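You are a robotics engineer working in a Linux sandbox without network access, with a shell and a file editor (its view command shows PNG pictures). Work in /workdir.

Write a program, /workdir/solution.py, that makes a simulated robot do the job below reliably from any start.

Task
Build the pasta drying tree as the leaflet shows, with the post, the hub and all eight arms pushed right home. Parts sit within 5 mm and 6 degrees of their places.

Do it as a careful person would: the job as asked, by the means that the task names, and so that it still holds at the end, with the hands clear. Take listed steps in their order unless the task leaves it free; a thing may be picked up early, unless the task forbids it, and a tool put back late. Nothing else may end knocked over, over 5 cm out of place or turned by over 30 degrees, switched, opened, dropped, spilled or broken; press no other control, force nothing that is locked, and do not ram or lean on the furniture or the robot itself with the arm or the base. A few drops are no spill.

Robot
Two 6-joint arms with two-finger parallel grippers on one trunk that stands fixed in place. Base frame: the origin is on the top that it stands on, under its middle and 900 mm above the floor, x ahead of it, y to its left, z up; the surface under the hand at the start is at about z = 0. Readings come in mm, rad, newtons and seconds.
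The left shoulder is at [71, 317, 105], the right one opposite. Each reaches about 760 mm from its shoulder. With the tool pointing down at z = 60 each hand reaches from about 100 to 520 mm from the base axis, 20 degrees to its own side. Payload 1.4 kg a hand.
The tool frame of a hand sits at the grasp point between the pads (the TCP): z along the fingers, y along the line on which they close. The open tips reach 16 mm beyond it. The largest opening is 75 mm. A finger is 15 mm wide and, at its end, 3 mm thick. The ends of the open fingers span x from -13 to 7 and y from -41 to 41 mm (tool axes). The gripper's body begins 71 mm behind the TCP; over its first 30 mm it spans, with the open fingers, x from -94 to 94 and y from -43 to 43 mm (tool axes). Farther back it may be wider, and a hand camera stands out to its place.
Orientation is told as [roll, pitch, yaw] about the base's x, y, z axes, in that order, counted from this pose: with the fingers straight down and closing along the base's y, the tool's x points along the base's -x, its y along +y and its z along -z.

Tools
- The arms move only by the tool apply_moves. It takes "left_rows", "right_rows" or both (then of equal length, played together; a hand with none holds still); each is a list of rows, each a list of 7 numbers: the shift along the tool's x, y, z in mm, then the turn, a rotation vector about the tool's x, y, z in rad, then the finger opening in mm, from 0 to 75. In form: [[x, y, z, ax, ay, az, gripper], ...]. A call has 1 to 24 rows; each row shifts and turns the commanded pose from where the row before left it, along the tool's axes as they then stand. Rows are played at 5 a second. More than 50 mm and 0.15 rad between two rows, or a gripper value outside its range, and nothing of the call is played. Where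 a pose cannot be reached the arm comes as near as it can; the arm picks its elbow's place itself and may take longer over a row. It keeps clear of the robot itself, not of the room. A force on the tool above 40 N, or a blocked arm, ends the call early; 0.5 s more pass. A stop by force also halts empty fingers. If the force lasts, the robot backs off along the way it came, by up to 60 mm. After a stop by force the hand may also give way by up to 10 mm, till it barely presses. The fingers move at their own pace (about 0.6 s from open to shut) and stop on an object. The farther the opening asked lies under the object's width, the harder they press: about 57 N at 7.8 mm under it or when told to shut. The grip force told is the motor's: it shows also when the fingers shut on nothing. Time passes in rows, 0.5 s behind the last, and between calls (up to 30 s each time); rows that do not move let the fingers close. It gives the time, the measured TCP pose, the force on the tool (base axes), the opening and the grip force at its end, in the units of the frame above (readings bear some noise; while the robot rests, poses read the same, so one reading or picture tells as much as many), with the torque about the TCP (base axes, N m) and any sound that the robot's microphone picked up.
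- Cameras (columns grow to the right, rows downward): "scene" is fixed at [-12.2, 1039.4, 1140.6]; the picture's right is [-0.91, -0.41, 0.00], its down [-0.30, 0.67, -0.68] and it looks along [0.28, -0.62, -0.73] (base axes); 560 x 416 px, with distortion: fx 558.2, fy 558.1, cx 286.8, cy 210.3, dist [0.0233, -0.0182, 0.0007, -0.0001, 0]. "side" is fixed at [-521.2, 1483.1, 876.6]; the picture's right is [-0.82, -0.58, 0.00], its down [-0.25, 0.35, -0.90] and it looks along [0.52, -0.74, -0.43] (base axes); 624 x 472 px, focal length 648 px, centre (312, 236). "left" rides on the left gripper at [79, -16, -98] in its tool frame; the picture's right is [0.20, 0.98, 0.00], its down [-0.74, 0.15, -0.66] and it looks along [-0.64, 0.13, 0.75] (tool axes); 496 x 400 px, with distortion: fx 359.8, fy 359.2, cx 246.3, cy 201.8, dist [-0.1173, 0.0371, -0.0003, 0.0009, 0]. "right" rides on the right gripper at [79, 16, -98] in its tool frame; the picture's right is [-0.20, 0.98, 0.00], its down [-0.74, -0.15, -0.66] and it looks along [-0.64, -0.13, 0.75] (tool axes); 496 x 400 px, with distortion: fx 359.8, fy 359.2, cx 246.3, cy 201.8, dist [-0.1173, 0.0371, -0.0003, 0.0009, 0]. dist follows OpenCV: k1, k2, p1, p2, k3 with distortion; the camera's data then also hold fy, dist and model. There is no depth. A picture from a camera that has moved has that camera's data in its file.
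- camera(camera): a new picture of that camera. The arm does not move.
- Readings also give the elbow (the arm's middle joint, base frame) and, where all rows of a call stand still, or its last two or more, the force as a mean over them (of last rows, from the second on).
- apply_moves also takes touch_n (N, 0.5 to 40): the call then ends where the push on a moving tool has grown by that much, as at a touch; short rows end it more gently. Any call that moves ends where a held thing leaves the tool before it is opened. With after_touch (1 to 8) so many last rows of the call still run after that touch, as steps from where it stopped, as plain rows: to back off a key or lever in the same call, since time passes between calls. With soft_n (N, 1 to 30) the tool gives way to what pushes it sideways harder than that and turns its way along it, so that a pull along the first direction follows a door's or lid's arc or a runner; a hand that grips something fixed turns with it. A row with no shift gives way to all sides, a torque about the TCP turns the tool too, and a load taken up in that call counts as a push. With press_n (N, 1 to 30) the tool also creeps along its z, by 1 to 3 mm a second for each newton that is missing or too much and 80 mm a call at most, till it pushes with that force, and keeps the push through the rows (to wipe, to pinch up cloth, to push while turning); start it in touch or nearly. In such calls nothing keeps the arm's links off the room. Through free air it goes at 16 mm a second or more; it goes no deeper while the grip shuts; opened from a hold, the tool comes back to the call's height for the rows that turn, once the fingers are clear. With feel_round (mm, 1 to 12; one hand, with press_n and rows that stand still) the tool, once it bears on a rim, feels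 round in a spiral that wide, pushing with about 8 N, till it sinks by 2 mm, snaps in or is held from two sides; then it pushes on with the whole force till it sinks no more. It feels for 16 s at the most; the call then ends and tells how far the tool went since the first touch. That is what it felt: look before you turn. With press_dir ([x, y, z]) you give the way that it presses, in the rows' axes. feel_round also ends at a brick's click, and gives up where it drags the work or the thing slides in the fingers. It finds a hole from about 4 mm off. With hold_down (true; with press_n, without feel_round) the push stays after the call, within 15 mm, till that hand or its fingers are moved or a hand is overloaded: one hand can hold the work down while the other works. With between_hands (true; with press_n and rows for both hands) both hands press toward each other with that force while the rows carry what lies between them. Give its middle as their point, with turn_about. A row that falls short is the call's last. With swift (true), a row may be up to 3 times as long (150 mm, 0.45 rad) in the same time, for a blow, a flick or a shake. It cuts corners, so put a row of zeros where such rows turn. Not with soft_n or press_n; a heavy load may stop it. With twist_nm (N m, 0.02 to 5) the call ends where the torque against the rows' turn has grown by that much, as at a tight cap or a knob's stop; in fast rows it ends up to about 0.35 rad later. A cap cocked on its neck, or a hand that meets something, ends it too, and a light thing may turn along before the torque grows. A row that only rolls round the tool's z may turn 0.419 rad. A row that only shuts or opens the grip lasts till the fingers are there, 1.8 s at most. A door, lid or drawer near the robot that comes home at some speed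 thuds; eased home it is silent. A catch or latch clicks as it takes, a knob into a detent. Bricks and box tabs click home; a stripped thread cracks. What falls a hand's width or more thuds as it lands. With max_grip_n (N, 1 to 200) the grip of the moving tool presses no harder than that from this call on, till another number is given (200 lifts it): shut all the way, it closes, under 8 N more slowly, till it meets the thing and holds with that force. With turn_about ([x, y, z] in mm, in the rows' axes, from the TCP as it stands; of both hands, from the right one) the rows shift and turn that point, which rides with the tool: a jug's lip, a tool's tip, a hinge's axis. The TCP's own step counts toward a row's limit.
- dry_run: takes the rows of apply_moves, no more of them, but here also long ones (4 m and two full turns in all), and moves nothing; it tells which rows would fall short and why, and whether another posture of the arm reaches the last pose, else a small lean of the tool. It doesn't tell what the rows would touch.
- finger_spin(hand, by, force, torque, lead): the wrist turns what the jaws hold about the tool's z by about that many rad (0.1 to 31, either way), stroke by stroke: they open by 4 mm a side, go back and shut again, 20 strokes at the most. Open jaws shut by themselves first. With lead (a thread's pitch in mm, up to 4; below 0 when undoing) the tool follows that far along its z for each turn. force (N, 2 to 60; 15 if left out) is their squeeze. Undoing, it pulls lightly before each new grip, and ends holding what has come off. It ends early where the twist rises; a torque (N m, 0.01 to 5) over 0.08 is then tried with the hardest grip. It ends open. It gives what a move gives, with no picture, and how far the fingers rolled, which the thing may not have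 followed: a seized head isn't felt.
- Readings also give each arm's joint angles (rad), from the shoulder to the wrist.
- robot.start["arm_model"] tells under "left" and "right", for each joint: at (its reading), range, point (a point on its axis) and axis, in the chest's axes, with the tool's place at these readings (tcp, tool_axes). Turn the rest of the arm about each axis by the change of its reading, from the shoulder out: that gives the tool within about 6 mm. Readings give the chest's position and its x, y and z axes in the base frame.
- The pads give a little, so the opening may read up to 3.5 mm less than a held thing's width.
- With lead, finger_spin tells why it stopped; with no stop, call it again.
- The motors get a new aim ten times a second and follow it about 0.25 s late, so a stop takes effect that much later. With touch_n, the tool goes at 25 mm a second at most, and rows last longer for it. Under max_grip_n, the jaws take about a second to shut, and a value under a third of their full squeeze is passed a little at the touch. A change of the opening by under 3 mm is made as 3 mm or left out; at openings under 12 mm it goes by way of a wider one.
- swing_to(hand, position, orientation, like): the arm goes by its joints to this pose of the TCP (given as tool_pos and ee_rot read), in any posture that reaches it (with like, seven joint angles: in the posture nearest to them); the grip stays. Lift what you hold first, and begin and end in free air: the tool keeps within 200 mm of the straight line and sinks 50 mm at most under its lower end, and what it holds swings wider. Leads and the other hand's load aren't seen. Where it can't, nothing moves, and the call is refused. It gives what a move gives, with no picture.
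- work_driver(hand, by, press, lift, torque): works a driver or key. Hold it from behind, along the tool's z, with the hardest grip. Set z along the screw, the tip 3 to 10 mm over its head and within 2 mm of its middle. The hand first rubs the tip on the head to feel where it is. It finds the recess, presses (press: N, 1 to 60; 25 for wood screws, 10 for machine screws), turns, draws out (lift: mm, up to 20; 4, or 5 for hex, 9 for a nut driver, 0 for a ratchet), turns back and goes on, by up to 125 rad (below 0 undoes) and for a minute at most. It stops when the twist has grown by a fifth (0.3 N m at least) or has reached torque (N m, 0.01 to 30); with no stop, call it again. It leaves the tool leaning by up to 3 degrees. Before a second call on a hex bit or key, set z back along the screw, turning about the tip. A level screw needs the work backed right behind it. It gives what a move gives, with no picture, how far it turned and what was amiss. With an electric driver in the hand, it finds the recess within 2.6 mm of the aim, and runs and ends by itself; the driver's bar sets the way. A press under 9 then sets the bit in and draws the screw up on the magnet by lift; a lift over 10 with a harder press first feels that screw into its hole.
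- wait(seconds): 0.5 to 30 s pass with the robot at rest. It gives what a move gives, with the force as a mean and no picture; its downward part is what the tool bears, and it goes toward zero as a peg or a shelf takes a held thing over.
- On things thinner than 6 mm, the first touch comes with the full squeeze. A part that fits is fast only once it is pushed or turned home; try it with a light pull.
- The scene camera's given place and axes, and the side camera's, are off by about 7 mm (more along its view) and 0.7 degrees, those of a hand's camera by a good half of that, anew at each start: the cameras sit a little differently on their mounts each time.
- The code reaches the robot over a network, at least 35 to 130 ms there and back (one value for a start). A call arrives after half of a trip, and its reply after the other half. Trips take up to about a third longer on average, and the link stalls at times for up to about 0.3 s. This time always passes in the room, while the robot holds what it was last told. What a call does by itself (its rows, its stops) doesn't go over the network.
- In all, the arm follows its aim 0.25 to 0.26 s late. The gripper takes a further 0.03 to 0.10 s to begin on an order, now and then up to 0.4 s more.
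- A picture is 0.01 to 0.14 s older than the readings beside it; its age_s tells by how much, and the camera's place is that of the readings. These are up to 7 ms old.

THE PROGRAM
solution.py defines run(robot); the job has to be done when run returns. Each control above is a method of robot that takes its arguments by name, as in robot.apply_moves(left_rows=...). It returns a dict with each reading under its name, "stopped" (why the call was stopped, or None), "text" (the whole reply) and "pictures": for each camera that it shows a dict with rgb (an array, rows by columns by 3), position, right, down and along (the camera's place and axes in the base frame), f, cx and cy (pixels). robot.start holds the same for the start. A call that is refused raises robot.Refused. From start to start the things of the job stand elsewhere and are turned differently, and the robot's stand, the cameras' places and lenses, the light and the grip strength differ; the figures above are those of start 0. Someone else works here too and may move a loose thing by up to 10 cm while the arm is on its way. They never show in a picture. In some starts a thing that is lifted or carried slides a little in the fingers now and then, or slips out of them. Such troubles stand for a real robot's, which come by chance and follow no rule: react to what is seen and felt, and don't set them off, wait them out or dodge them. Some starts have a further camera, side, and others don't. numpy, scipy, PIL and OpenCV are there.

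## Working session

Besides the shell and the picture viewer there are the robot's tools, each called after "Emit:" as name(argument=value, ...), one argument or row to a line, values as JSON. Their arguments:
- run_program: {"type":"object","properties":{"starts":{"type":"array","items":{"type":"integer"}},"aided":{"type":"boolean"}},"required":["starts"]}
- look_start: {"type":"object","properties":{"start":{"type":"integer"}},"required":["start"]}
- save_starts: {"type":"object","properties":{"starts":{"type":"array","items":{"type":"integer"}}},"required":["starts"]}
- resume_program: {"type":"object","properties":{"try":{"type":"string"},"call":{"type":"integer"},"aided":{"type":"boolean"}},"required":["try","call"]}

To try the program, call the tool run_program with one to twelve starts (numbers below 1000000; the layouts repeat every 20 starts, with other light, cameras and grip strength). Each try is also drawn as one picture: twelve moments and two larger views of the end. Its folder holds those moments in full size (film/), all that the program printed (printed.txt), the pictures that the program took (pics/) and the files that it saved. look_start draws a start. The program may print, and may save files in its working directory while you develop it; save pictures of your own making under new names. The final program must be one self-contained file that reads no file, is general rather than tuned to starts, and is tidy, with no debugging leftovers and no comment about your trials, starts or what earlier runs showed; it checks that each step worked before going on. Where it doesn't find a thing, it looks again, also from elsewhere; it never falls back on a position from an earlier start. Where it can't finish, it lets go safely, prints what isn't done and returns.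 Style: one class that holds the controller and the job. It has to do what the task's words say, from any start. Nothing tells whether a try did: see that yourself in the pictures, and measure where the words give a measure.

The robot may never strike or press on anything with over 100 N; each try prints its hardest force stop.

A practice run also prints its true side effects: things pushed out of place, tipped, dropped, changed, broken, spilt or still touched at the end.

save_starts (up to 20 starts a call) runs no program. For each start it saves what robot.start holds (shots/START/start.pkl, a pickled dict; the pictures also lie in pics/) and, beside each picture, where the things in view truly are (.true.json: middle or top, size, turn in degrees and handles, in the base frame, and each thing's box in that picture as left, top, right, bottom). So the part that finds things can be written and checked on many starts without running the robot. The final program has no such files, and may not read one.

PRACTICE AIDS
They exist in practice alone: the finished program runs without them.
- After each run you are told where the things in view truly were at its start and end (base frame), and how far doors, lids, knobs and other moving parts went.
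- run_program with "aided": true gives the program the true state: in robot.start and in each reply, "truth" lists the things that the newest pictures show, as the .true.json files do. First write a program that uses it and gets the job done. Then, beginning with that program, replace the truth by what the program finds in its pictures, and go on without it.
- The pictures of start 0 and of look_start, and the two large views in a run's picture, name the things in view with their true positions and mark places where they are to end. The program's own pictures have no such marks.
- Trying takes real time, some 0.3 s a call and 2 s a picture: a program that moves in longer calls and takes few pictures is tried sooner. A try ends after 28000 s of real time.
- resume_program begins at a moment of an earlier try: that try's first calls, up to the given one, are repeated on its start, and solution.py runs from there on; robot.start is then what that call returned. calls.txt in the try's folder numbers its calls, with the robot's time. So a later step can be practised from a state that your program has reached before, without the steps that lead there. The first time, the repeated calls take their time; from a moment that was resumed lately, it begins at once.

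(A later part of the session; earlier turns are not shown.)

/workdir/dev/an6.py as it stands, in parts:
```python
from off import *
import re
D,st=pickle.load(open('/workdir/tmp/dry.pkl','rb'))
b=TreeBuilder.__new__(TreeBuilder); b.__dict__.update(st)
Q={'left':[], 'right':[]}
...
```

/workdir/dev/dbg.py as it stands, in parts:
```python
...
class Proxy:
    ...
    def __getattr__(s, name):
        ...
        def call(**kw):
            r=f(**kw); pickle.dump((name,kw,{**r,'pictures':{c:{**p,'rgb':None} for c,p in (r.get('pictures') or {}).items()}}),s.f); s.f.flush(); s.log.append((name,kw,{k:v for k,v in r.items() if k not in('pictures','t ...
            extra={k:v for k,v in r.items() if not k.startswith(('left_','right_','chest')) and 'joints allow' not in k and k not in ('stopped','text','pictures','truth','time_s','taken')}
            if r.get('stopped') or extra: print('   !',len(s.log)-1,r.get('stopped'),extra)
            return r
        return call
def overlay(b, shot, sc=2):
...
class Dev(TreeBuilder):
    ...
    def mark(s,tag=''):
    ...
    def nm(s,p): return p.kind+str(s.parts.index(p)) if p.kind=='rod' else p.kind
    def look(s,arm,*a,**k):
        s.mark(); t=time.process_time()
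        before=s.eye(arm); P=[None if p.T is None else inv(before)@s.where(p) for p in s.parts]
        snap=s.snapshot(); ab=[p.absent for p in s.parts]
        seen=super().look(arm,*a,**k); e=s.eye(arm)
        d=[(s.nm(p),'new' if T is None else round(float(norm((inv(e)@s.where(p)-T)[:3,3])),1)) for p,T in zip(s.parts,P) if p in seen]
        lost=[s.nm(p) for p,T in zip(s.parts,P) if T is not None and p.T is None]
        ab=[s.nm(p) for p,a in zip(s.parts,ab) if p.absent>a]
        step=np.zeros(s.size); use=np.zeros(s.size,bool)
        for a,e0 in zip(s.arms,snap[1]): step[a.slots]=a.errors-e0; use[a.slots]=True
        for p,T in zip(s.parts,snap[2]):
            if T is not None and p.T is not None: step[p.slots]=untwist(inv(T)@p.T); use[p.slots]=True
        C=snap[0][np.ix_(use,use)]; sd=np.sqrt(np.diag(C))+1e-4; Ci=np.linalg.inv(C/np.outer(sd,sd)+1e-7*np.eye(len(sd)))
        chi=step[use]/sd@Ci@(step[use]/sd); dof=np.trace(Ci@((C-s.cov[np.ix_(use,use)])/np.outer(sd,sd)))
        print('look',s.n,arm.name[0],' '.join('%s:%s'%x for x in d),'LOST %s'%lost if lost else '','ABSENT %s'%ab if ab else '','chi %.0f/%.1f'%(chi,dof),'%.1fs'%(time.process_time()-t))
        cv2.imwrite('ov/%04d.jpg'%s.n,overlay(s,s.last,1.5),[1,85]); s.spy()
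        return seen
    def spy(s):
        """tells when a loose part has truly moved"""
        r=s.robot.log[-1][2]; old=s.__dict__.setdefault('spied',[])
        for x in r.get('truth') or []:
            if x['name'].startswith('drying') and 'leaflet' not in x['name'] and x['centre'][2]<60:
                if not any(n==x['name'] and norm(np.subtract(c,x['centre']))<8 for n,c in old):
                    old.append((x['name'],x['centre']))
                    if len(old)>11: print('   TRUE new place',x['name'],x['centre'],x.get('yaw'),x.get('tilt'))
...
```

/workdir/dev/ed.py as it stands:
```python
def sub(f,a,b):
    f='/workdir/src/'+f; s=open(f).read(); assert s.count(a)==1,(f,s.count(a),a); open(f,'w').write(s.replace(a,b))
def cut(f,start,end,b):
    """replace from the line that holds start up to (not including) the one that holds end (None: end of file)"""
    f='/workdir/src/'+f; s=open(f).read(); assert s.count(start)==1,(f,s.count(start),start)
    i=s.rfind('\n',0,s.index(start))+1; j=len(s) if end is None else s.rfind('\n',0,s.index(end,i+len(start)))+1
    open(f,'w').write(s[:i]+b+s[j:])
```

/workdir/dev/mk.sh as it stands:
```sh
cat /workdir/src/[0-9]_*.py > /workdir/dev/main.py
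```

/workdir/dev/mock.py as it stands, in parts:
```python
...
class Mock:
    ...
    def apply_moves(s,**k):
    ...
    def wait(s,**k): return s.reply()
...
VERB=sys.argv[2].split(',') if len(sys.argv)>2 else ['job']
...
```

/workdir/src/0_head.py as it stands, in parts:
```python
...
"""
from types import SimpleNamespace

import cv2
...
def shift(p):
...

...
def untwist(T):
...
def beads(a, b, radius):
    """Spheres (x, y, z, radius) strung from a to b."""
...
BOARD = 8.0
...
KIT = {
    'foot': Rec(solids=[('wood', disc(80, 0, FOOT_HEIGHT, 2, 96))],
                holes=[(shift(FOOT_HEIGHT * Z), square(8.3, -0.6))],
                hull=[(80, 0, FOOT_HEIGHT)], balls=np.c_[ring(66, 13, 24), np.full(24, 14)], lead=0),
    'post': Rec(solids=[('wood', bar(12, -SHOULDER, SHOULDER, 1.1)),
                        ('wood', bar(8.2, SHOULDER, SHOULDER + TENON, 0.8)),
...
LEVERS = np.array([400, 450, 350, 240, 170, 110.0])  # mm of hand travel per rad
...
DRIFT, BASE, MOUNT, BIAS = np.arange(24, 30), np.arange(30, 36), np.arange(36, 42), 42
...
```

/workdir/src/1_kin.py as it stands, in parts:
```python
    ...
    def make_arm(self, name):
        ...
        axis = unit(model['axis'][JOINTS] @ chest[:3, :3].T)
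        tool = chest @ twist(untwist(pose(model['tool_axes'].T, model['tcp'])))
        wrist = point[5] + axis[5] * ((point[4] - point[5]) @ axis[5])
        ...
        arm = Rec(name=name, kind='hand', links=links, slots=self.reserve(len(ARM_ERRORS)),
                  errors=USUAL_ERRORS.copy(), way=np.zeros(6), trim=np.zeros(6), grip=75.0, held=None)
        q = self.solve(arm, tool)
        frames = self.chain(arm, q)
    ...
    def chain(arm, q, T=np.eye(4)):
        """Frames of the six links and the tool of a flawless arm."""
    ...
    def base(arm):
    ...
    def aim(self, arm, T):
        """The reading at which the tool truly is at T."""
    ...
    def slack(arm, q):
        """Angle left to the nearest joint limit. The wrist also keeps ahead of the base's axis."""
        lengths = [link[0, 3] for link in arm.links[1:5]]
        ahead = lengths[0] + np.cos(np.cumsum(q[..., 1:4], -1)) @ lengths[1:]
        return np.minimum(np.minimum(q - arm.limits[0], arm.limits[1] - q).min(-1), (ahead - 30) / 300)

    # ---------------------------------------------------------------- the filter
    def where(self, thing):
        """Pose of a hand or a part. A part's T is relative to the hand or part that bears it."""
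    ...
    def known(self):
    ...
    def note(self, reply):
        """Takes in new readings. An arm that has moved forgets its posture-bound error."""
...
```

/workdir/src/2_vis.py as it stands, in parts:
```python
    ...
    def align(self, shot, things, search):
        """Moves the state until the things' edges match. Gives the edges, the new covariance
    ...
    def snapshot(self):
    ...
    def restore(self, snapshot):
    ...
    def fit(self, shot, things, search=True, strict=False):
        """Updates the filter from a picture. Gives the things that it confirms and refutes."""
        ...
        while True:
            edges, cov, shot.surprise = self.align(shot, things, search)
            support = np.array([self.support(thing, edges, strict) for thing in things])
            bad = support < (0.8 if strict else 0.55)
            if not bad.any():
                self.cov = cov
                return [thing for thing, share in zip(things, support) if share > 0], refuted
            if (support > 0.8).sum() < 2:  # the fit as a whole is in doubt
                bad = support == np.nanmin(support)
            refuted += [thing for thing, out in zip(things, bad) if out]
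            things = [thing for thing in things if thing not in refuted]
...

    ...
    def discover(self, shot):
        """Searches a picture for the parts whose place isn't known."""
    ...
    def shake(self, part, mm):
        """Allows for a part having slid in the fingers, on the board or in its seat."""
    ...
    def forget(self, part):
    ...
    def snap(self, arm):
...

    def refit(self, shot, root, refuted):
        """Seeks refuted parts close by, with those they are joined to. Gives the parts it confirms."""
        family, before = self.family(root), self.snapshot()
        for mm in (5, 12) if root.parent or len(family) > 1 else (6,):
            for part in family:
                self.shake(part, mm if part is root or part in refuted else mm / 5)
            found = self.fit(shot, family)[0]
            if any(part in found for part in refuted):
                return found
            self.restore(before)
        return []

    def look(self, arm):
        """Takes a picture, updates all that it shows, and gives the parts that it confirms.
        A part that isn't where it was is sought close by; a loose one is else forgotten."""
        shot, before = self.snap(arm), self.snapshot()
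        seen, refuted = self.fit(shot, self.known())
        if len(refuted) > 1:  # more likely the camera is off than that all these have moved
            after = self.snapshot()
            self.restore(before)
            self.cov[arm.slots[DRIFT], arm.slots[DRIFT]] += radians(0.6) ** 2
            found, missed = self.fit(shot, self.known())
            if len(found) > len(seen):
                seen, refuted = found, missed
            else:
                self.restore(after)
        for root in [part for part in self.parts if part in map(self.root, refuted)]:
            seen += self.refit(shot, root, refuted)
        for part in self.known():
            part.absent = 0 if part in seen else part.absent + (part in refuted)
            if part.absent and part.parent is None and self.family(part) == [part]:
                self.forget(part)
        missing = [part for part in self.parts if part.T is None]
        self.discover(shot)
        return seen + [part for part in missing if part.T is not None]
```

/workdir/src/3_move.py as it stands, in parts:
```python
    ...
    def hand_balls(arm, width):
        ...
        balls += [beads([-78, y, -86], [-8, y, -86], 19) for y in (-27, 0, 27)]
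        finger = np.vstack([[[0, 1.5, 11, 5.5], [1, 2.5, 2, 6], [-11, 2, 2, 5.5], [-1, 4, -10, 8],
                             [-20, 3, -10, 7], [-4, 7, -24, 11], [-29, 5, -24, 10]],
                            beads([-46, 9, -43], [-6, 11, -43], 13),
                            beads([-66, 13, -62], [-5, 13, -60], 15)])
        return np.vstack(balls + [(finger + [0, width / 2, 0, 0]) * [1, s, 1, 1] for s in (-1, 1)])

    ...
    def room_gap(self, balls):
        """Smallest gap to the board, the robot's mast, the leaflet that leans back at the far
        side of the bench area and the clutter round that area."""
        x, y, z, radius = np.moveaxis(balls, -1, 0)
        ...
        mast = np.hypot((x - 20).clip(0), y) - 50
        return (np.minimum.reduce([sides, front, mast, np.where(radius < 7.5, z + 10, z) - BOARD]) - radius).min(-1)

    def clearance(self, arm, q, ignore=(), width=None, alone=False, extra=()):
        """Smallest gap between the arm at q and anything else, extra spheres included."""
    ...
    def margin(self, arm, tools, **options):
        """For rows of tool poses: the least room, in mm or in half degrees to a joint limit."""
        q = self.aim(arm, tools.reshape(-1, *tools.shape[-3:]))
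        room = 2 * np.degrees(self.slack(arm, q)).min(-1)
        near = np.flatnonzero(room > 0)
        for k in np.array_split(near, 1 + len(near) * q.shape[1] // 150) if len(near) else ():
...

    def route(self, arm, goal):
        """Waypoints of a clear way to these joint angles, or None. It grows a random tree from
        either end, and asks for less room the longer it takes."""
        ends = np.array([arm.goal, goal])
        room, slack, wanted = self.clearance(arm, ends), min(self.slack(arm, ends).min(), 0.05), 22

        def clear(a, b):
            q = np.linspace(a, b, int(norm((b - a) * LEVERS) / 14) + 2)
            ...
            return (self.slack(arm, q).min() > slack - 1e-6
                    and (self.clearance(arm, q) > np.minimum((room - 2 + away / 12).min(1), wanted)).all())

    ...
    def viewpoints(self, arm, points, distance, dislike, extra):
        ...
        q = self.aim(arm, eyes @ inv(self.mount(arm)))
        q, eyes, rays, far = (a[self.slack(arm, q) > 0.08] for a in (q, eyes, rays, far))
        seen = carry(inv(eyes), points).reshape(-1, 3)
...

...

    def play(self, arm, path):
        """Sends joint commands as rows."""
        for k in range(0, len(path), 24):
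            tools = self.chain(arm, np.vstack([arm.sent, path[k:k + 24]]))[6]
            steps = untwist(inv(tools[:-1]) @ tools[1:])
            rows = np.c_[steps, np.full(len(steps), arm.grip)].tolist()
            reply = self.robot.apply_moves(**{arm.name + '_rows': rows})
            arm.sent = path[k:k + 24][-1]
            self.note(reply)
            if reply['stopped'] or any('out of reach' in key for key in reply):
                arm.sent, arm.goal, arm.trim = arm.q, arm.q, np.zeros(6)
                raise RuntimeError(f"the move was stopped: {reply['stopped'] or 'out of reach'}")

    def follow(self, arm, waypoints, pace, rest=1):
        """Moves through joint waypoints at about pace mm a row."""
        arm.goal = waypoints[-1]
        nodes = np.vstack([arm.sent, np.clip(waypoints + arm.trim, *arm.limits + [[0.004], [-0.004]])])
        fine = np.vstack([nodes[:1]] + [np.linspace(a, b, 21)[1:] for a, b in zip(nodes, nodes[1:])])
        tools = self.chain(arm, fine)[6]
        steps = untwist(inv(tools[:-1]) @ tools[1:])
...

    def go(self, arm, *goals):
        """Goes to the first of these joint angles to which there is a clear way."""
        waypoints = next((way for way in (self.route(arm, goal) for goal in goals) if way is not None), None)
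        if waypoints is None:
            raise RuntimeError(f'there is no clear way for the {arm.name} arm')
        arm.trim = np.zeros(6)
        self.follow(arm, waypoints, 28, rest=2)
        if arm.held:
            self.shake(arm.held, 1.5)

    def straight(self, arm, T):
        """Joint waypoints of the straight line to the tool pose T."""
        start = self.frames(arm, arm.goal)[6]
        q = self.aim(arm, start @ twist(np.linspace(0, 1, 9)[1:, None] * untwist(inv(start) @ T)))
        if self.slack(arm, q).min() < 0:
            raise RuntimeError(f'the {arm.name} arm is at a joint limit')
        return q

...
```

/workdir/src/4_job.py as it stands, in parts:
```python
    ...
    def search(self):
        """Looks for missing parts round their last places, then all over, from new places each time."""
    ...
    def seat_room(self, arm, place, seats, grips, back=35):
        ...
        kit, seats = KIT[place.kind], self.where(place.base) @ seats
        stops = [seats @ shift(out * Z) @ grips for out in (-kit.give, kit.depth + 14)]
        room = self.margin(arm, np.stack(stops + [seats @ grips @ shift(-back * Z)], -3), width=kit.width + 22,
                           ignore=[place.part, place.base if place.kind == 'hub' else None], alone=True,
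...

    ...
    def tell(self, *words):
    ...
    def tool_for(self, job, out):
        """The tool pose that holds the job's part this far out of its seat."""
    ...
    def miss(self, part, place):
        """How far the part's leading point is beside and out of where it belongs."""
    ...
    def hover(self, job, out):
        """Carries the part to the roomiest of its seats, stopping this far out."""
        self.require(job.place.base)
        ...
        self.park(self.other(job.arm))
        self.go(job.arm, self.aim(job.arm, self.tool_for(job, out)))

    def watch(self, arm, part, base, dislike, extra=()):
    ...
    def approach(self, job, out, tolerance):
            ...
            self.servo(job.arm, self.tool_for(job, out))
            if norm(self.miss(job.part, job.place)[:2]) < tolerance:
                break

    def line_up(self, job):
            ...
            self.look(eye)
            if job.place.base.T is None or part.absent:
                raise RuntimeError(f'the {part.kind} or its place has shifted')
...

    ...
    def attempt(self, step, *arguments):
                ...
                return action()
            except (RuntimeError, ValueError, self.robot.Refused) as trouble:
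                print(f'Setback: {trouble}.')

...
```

```bash
cd /workdir/dev; cat > e1.py <<'E'
from ed import *
H,K,V,M,J='0_head.py','1_kin.py','2_vis.py','3_move.py','4_job.py'
sub(H,"from types import SimpleNamespace\n","import re\nfrom types import SimpleNamespace\n")
sub(K,'''        """Angle left to the nearest joint limit. The wrist also keeps ahead of the base's axis."""
        lengths = [link[0, 3] for link in arm.links[1:5]]
        ahead = lengths[0] + np.cos(np.cumsum(q[..., 1:4], -1)) @ lengths[1:]
        return np.minimum(np.minimum(q - arm.limits[0], arm.limits[1] - q).min(-1), (ahead - 30) / 300)
''','''        """Room left: in half degrees to the nearest joint limit, and in mm to full stretch.
        The wrist also keeps ahead of the base's axis."""
        lengths = [link[0, 3] for link in arm.links[1:5]]
        ahead = lengths[0] + np.cos(np.cumsum(q[..., 1:4], -1)) @ lengths[1:]
        stretch = (lengths[1] + lengths[2]) * (1 - np.cos(q[..., 2] / 2)) - 1.3
        angle = np.minimum(q - arm.limits[0], arm.limits[1] - q).min(-1)
        return np.minimum.reduce([2 * np.degrees(angle), stretch, 0.4 * (ahead - 30)])
''')
sub(K,"trim=np.zeros(6), grip=75.0, held=None)","trim=np.zeros(6), grip=75.0, held=None,\n                  barred=[])")
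sub(M,"""        finger = np.vstack([[[0, 1.5, 11, 5.5], [1, 2.5, 2, 6], [-11, 2, 2, 5.5], [-1, 4, -10, 8],
                             [-20, 3, -10, 7], [-4, 7, -24, 11], [-29, 5, -24, 10]],
                            beads([-46, 9, -43], [-6, 11, -43], 13),
                            beads([-66, 13, -62], [-5, 13, -60], 15)])
""","""        carriage = max(13, 31 - width / 2)  # a shut finger's carriage stands out on the far side
        finger = np.vstack([[[0, 1.5, 11, 5.5], [1, 2.5, 2, 6], [-11, 2, 2, 5.5], [-1, 4, -10, 8],
                             [-20, 3, -10, 7], [-4, 7, -24, 11], [-29, 5, -24, 10]],
                            beads([-46, 9, -43], [-6, 11, -43], 13),
                            beads([-72, carriage, -63], [-6, carriage, -60], 15)])
""")
sub(M,'''        """Smallest gap to the board, the robot's mast, the leaflet that leans back at the far
        side of the bench area and the clutter round that area."""''','''        """Smallest gap to the board, the robot's mast and mounting plates, the leaflet that leans
        back at the far side of the bench area and the clutter round that area."""''')
sub(M,"""        return (np.minimum.reduce([sides, front, mast, np.where(radius < 7.5, z + 10, z) - BOARD]) - radius).min(-1)
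""","""        x2, y2, _ = self.left.links[0][:3, 3]
        plates = np.maximum(abs(x - x2) - 40, 0.7 * (abs(abs(y) - y2) + z) - 105)
        board = np.where(radius < 7.5, z + 10, z) - BOARD
        return (np.minimum.reduce([sides, front, mast, plates, board]) - radius).min(-1)
""")
sub(M,"""        room = 2 * np.degrees(self.slack(arm, q)).min(-1)
""","""        room = self.slack(arm, q).min(-1)
""")
sub(M,'''"""For rows of tool poses: the least room, in mm or in half degrees to a joint limit."""''','''"""For rows of tool poses: the least slack or clearance."""''')
sub(M,"""        ends = np.array([arm.goal, goal])
        room, slack, wanted = self.clearance(arm, ends), min(self.slack(arm, ends).min(), 0.05), 22

""","""        def clearance(q):
            return np.minimum.reduce([self.clearance(arm, q)]
                                     + [norm((q - bar) * LEVERS, axis=1) / 2 - 20 for bar in arm.barred])

        ends = np.array([arm.goal, goal])
        room, slack, wanted = clearance(ends), min(self.slack(arm, ends).min(), 6), 22

""")
sub(M,"and (self.clearance(arm, q) > np.minimum(","and (clearance(q) > np.minimum(")
sub(M,"self.slack(arm, q) > 0.08]","self.slack(arm, q) > 9]")
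cut(M,"    def play(","    def follow(",'''    def play(self, arm, path):
        """Sends joint commands as rows. Where the robot would meet itself, it notes that instead."""
        for k in range(0, len(path), 24):
            tools = self.chain(arm, np.vstack([arm.sent, path[k:k + 24]]))[6]
            steps = untwist(inv(tools[:-1]) @ tools[1:])
            rows = {arm.name + '_rows': np.c_[steps, np.full(len(steps), arm.grip)].tolist()}
            short = abs(steps).max() > 1e-6 and re.search(r'short: row (\\d+)', self.robot.dry_run(**rows)['text'])
            if short:
                arm.goal = arm.sent - arm.trim
                arm.barred.append(path[k + int(short[1]) - 1])
                raise LookupError(f'the {arm.name} arm cannot go that way')
            reply = self.robot.apply_moves(**rows)
            arm.sent = path[k:k + 24][-1]
            self.note(reply)
            if reply['stopped'] or any('out of reach' in key for key in reply):
                arm.sent, arm.goal, arm.trim = arm.q, arm.q, np.zeros(6)
                raise RuntimeError(f"the move was stopped: {reply['stopped'] or 'out of reach'}")

''')
cut(M,"    def go(","    def straight(",'''    def go(self, arm, *goals):
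        """Goes to the first of these joint angles to which there is a clear way."""
        arm.barred = []
        for goal in (goal for goal in goals if self.slack(arm, goal) > 0):
            for _ in range(6):
                if any(norm((goal - bar) * LEVERS) < 20 for bar in arm.barred):
                    break
                if (waypoints := self.route(arm, goal)) is None:
                    break
                arm.trim = np.zeros(6)
                with suppress(LookupError):
                    self.follow(arm, waypoints, 28, rest=2)
                    return arm.held and self.shake(arm.held, 1.5)
        raise RuntimeError(f'there is no clear way for the {arm.name} arm')

''')
sub(H,"import re\n","import re\nfrom contextlib import suppress\n")
sub(J,"except (RuntimeError, ValueError, self.robot.Refused)","except (RuntimeError, LookupError, ValueError, self.robot.Refused)")
sub(J,"""        stops = [seats @ shift(out * Z) @ grips for out in (-kit.give, kit.depth + 14)]
""","""        stops = [seats @ shift(out * Z) @ grips for out in (-kit.give, max(kit.depth + 14, 0.6 * kit.hover))]
""")
sub(J,'''        """Carries the part to the roomiest of its seats, stopping this far out."""''','''        """Carries the part to the roomiest of its seats, stopping this far out if that is in reach."""''')
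sub(J,"""        self.go(job.arm, self.aim(job.arm, self.tool_for(job, out)))
""","""        outs = np.linspace(out, KIT[job.part.kind].depth + 14, 5)
        goals = self.aim(job.arm, np.array([self.tool_for(job, out) for out in outs]))
        self.go(job.arm, *goals[self.slack(job.arm, goals) > 6][:1], goals[-1])
""")
sub(J,"""            if norm(self.miss(job.part, job.place)[:2]) < tolerance:
                break
""","""            beside = norm(self.miss(job.part, job.place)[:2])
            if beside < tolerance:
                break
        if beside > 3 * tolerance:
            raise RuntimeError(f'the {job.part.kind} does not come into line')
""")
# looking
sub(V,"edges, cov, shot.surprise = self.align(shot, things, search)","edges, cov, shot.surprise = self.align(shot, things, search)")
sub(V,"""            if not bad.any():
                self.cov = cov""","""            if not bad.any() and shot.surprise < 80:
                self.cov = cov""")
sub(V,"""            if (support > 0.8).sum() < 2:  # the fit as a whole is in doubt
                bad = support == np.nanmin(support)
""","""            if not bad.any() or (support > 0.8).sum() < 2:  # the fit as a whole is in doubt
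                bad = np.arange(len(things)) == np.nan_to_num(support, nan=2).argmin()
""")
cut(V,"    def refit(",None,'''    def refit(self, shot, root, refuted):
        """Seeks refuted parts close by, with those they are joined to. Gives the parts it confirms."""
        family, before = self.family(root), self.snapshot()
        sizes = (5, 12) if root.parent or len(family) > 1 else (6,)
        if len(family) > 1 and not any(part.seen is shot for part in family):
            sizes += (45,)  # the whole tree may have been moved
        for mm in sizes:
            for part in family:
                self.shake(part, mm if part is root else min(mm, 12) / (1 if part in refuted and mm < 45 else 5))
            found = self.fit(shot, family)[0]
            if any(part in found for part in refuted) and (mm < 45 or len(found) > 1):
                return found
            self.restore(before)
        return []

    def look(self, arm):
        """Takes a picture, updates all that it shows, and gives the parts that it confirms.
        A part that isn't where it was is sought close by; a loose one is else forgotten."""
        shot, before = self.snap(arm), self.snapshot()
        seen, refuted = self.fit(shot, self.known())
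        if len(refuted) > 1:  # more likely the camera is off than that all these have moved
            after = self.snapshot()
            self.restore(before)
            self.cov[arm.slots[DRIFT], arm.slots[DRIFT]] += radians(0.6) ** 2
            found, missed = self.fit(shot, self.known())
            if len(found) > len(seen) and any(self.root(part) is not self.root(found[0]) for part in found):
                seen, refuted = found, missed
            else:
                self.restore(after)
        for root in [part for part in self.parts if part in map(self.root, refuted)]:
            seen += self.refit(shot, root, refuted, seen)
        for part in self.known():
            part.absent = 0 if part in seen else part.absent + (part in refuted)
            wanted = self.job and part is self.job.part
            if part.absent > (not wanted) and part.parent is None and self.family(part) == [part]:
                self.forget(part)
        missing = [part for part in self.parts if part.T is None]
        self.discover(shot)
        return seen + [part for part in missing if part.T is not None]
''')
sub(V,"def refit(self, shot, root, refuted):","def refit(self, shot, root, refuted, seen):")
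sub(V,"if len(family) > 1 and not any(part.seen is shot for part in family):","if len(family) > 1 and not any(part in seen for part in family):")
E
python e1.py && sh mk.sh; cat mock.py | head -70; cat full.py
```

```text
import sys; sys.path.insert(0,'/workdir/dev')
from truth import *
class Mock:
    Refused=KeyError
    def __init__(s,start):
        s.start=pickle.load(open(f'/workdir/shots/{start%20}/start.pkl','rb'))
        s.T={n:TreeBuilder.reading(s.start,n) for n in ('left','right')}; s.w={n:75. for n in s.T}; s.calls=0; s.rows=0; s.b=None
    def reply(s):
        r={'stopped':None}
        for n,T in s.T.items():
            r[n+'_tool_pos']=T[:3,3]; r[n+'_ee_rot']=Rotation.from_matrix((T@inv(DOWN))[:3,:3]).as_euler('xyz'); r[n+'_gripper_width']=s.w[n]
        return r
    def apply_moves(s,**k):
        s.calls+=1
        for key,rows in k.items():
            if not key.endswith('rows'): continue
            n=key[:-5]; s.rows+=len(rows)
            for row in rows:
                assert norm(row[:3])<=50 and norm(row[3:6])<=0.15,row
                s.T[n]=s.T[n]@twist(row[:6]); s.w[n]=row[6] or KIT[s.b.job.part.kind].width-1
        return s.reply()
    def wait(s,**k): return s.reply()
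class B(TreeBuilder):
    looks=0
    def survey(s):
        for p,T in zip(s.parts,true_parts(s.layout)): s.put(p,None,T,.1,.1)
        ends = np.vstack([carry(s.where(rod), [ROD_HALF * Z, -ROD_HALF * Z]) for rod in s.rods])
        s.bench = np.array([ends.min(0)[:2] - 115, ends.max(0)[:2] + [30, 115]])
        for a in s.arms: s.park(a)
    def look(s,arm): s.looks+=1; s.cov=np.eye(s.size)*1e-9; return s.known()
    def view(s,arm,points,*a):
        r=super().view(arm,points,*a)
        if 'view' in VERB:
            d=np.mean(points,0)-s.eye(arm)[:3,3]; print('      view',unit(d),round(norm(d)),'' if r else 'NONE')
        return r
    def snap(s,arm): pass
    def lag(s,job): return 0
    def route(s,arm,goal):
        t=time.time(); w=super().route(arm,goal)
        if w is None: print('NOWAY',arm.name,np.degrees(arm.goal).round(),np.degrees(goal).round(),s.clearance(arm,np.array([arm.goal,goal])),[f.name for f in traceback.extract_stack()[-7:-3]])
        if time.time()-t>4: print('   slow route',round(time.time()-t))
        return w
    def best_pose(s,*a): return 1
    def tell(s,*w):
        if w[0].strip() in VERB: print(*w)
VERB=sys.argv[2].split(',') if len(sys.argv)>2 else ['job']
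if __name__=='__main__':
  for st in eval(sys.argv[1]):
    t=time.time(); r=Mock(st); b=r.b=B(r); b.layout=st; b.build()
    print('START',st,'done',sum(bool(p.part) for p in b.places),'calls',r.calls,'rows',r.rows,'looks',b.looks,'cpu',round(time.time()-t),b.where(b.foot)[:2,3])
import os
os.environ['OMP_NUM_THREADS']=os.environ['OPENBLAS_NUM_THREADS']='1'
import sys; sys.path.insert(0,'/workdir/dev')
from dbg import *
@guard
def run(robot,box):
    b=Dev(robot); box.append(b); b.build()
```

```bash
cd /workdir/dev; cat > e1.py <<'E'
from ed import *
H,K,V,M,J='0_head.py','1_kin.py','2_vis.py','3_move.py','4_job.py'
sub(H,"from contextlib import suppress\n","")
sub(M,"raise LookupError(f'the {arm.name} arm cannot go that way')","raise RuntimeError(f'the {arm.name} arm cannot go that way')")
cut(M,"    def go(","    def straight(",'''    def travel(self, arm, goal):
        """Tries ways to these joint angles till the robot accepts one, and tells whether it did."""
        arm.barred = []
        for tries in range(6):
            barred = any(norm((goal - bar) * LEVERS) < 20 for bar in arm.barred)
            waypoints = None if barred or self.slack(arm, goal) < 0 else self.route(arm, goal)
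            if waypoints is None:
                break
            arm.trim = np.zeros(6)
            try:
                self.follow(arm, waypoints, 28, rest=2)
                return True
            except RuntimeError:
                if len(arm.barred) == tries:
                    raise
        return False

    def go(self, arm, *goals):
        """Goes to the first of these joint angles to which there is a clear way."""
        if not any(self.travel(arm, goal) for goal in goals):
            raise RuntimeError(f'there is no clear way for the {arm.name} arm')
        if arm.held:
            self.shake(arm.held, 1.5)

''')
sub(J,"except (RuntimeError, LookupError, ValueError, self.robot.Refused) as trouble:\n                print(f'Setback: {trouble}.')","except Exception as trouble:\n                print(f'Setback: {trouble}.')\n                self.tell('trouble', trouble)")
sub(V,"if len(found) > len(seen) and any(self.root(part) is not self.root(found[0]) for part in found):","if len(found) > len(seen):")
sub(J,"if job.place.base.T is None or part.absent:","if job.place.base.T is None or job.place.base.absent or part.absent:")
s=open('dbg.py').read()
s=s.replace("""        print(*w)
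        if w[0].strip()""","""        if w[0]=='trouble':
            if not isinstance(w[1],RuntimeError): traceback.print_exc(file=sys.stdout)
            return
        print(*w)
        if w[0].strip()""")
i=s.index("        step=np.zeros(s.size); use="); j=s.index("        print('look'")
s=s[:i]+s[j:].replace("'chi %.0f/%.1f'%(chi,dof)","'| '+' '.join(s.fits)")
s=s.replace("        s.mark(); t=time.process_time()\n","        s.mark(); t=time.process_time(); s.fits=[]\n")
s=s.replace("    def spy(s):","""    def fit(s,shot,things,**k):
        r=super().fit(shot,things,**k)
        if not k: s.__dict__.setdefault('fits',[]).append('%.0f'%shot.surprise+('-'+','.join(s.nm(p) for p in r[1] if p.kind!='hand') if r[1] else ''))
        return r
    def spy(s):""")
s=s.replace("""            r=f(**kw); pickle""","""            r=f(**kw)
            if name=='dry_run':
                if 'every row' not in r['text']: print('   dry',r['text'][:200].replace('hand would fall short','')) 
                return r
            pickle""")
s=s.replace("if x['name'].startswith('drying') and 'leaflet' not in x['name'] and x['centre'][2]<60:","if x['name'].startswith('drying') and 'leaflet' not in x['name'] and x['centre'][2]<60 and not (s.job and s.job.arm.held and x['name'].endswith({'rod':'arm'}.get(s.job.part.kind,s.job.part.kind)) and norm(s.where(s.job.part)[:3,3]-x['centre'])<30):")
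open('dbg.py','w').write(s)
s=open('mock.py').read()
s=s.replace("    def wait(s","    def dry_run(s,**k): return {'text':'every row is in reach'}\n    def wait(s").replace("        if w[0].strip() in VERB","        if w[0]=='trouble' and not isinstance(w[1],RuntimeError): traceback.print_exc()\n        if w[0].strip() in VERB")
open('mock.py','w').write(s)
E
python e1.py && sh mk.sh; export OMP_NUM_THREADS=1; (python mock.py "[3,1]" job > ../tmp/m1.txt 2>&1 &  python mock.py "[9,0]" job > ../tmp/m2.txt 2>&1; wait); cat ../tmp/m1.txt ../tmp/m2.txt | cut -c1-150
```

```text
job post 1 [360. 120.  20.] place 0 right [ 6.5  0.  30. ] [-0.92  0.   -0.38] -0.92 13.0
job hub 2 [387. 424.   8.] place 1 left [ 0.  0. 53.] [ 0.76  0.1  -0.64] -0.77 35.6
job rod 7 [420.  44.  24.] place 8 right [ 5.  0. 36.] [-0.71  0.   -0.71] 0.71 23.7
job rod 8 [420.   0.  24.] place 6 left [ 5.  0. 24.] [-0.71  0.   -0.71] 0.71 19.2
job rod 9 [420. -44.  24.] place 2 right [ 5.  0. 24.] [-0.99  0.   -0.13] 0.99 16.7
job rod 5 [420. 582.  24.] place 4 left [ 5.  0. 12.] [-0.87  0.   -0.5 ] 0.87 21.4
job rod 10 [420. -88.  24.] place 7 right [ 5.  0. 36.] [-0.71  0.   -0.71] 0.71 23.0
job rod 3 [420. 494.  24.] place 3 left [ 5.  0. 24.] [-0.97  0.    0.26] -0.97 18.5
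job rod 4 [420. 538.  24.] place 9 left [5. 0. 0.] [-0.92  0.    0.38] -0.92 10.1
job rod 6 [420. 626.  24.] place 5 left [ 5.  0. 12.] [-0.71  0.   -0.71] 0.71 21.8
START 3 done 10 calls 263 rows 3019 looks 92 cpu 77 [365. 200.]
job post 1 [360.  20.  20.] place 0 left [  6.5   0.  -30. ] [-0.79  0.   -0.61] 0.79 18.8
job hub 2 [485. 276.   8.] place 1 left [ 0.  0. 53.] [ 0.77  0.   -0.64] -0.77 36.4
job rod 3 [420. 394.  24.] place 4 left [  5.   0. -12.] [-0.79  0.   -0.61] 0.79 21.2
job rod 8 [ 420. -100.   24.] place 8 right [ 5.  0. 36.] [-0.71  0.   -0.71] 0.71 23.7
job rod 5 [420. 482.  24.] place 6 left [  5.   0. -12.] [-0.71  0.   -0.71] 0.71 22.3
job rod 10 [ 420. -188.   24.] place 2 right [ 5.  0. 24.] [-0.97  0.   -0.26] 0.97 19.0
job rod 7 [420. -56.  24.] place 9 right [ 5.  0. 24.] [-0.99  0.    0.13] -0.99 14.1
job rod 4 [420. 438.  24.] place 5 left [5. 0. 0.] [-0.71  0.   -0.71] 0.71 21.7
job rod 9 [ 420. -144.   24.] place 7 right [ 5.  0. 36.] [-0.71  0.   -0.71] 0.71 22.9
job rod 6 [420. 526.  24.] place 3 left [ 5.  0. 12.] [-0.97  0.    0.26] -0.97 18.0
START 1 done 10 calls 253 rows 2877 looks 92 cpu 72 [355. 190.]
job post 1 [310. 120.  20.] place 0 right [ 6.5  0.  15. ] [-0.92  0.   -0.38] -0.92 19.1
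job hub 2 [390. 415.   8.] place 1 left [ 0.  0. 53.] [ 0.76  0.1  -0.64] -0.77 35.6
job rod 7 [370.  44.  24.] place 6 left [  5.   0. -12.] [-0.71  0.   -0.71] 0.71 22.3
job rod 8 [370.   0.  24.] place 8 right [ 5.  0. 36.] [-0.71  0.   -0.71] 0.71 23.7
job rod 4 [370. 538.  24.] place 4 left [ 5.  0. 12.] [-0.87  0.   -0.5 ] 0.87 21.4
job rod 6 [370. 626.  24.] place 2 left [5. 0. 0.] [-0.92  0.    0.38] -0.92 18.0
job rod 9 [370. -44.  24.] place 9 right [ 5.  0. 24.] [-0.97  0.    0.26] -0.97 10.9
job rod 10 [370. -88.  24.] place 7 right [ 5.  0. 36.] [-0.71  0.   -0.71] 0.71 23.0
job rod 3 [370. 494.  24.] place 3 left [ 5.  0. 24.] [-0.97  0.    0.26] -0.97 18.5
job rod 5 [370. 582.  24.] place 5 left [ 5.  0. 12.] [-0.71  0.   -0.71] 0.71 21.8
START 9 done 10 calls 254 rows 2921 looks 92 cpu 83 [365. 200.]
job post 1 [360.  70.  20.] place 0 left [ 6.5  0.  30. ] [-1.  0.  0.] -1.0 13.3
job hub 2 [440. 365.   8.] place 1 left [ 0.  0. 53.] [ 0.76  0.1  -0.64] -0.77 35.6
job rod 7 [420.  -6.  24.] place 8 right [ 5.  0. 36.] [-0.71  0.   -0.71] 0.71 23.7
job rod 3 [420. 444.  24.] place 4 left [ 5.  0. 12.] [-0.87  0.   -0.5 ] 0.87 21.4
job rod 9 [420. -94.  24.] place 2 right [ 5.  0. 36.] [-1.  0.  0.] 1.0 18.8
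job rod 6 [420. 576.  24.] place 6 left [  5.   0. -12.] [-0.71  0.   -0.71] 0.71 22.3
job rod 8 [420. -50.  24.] place 9 right [ 5.  0. 24.] [-0.97  0.    0.26] -0.97 13.1
job rod 4 [420. 488.  24.] place 5 left [ 5.  0. 12.] [-0.71  0.   -0.71] 0.71 21.8
job rod 5 [420. 532.  24.] place 3 left [ 5.  0. 12.] [-0.97  0.    0.26] -0.97 18.0
job rod 10 [ 420. -138.   24.] place 7 right [ 5.  0. 36.] [-0.71  0.   -0.71] 0.71 23.0
START 0 done 10 calls 256 rows 2928 looks 92 cpu 83 [365. 200.]
```

```bash
cd /workdir; sh dev/mk.sh; cp dev/full.py solution.py
```

```text
(no output)
```

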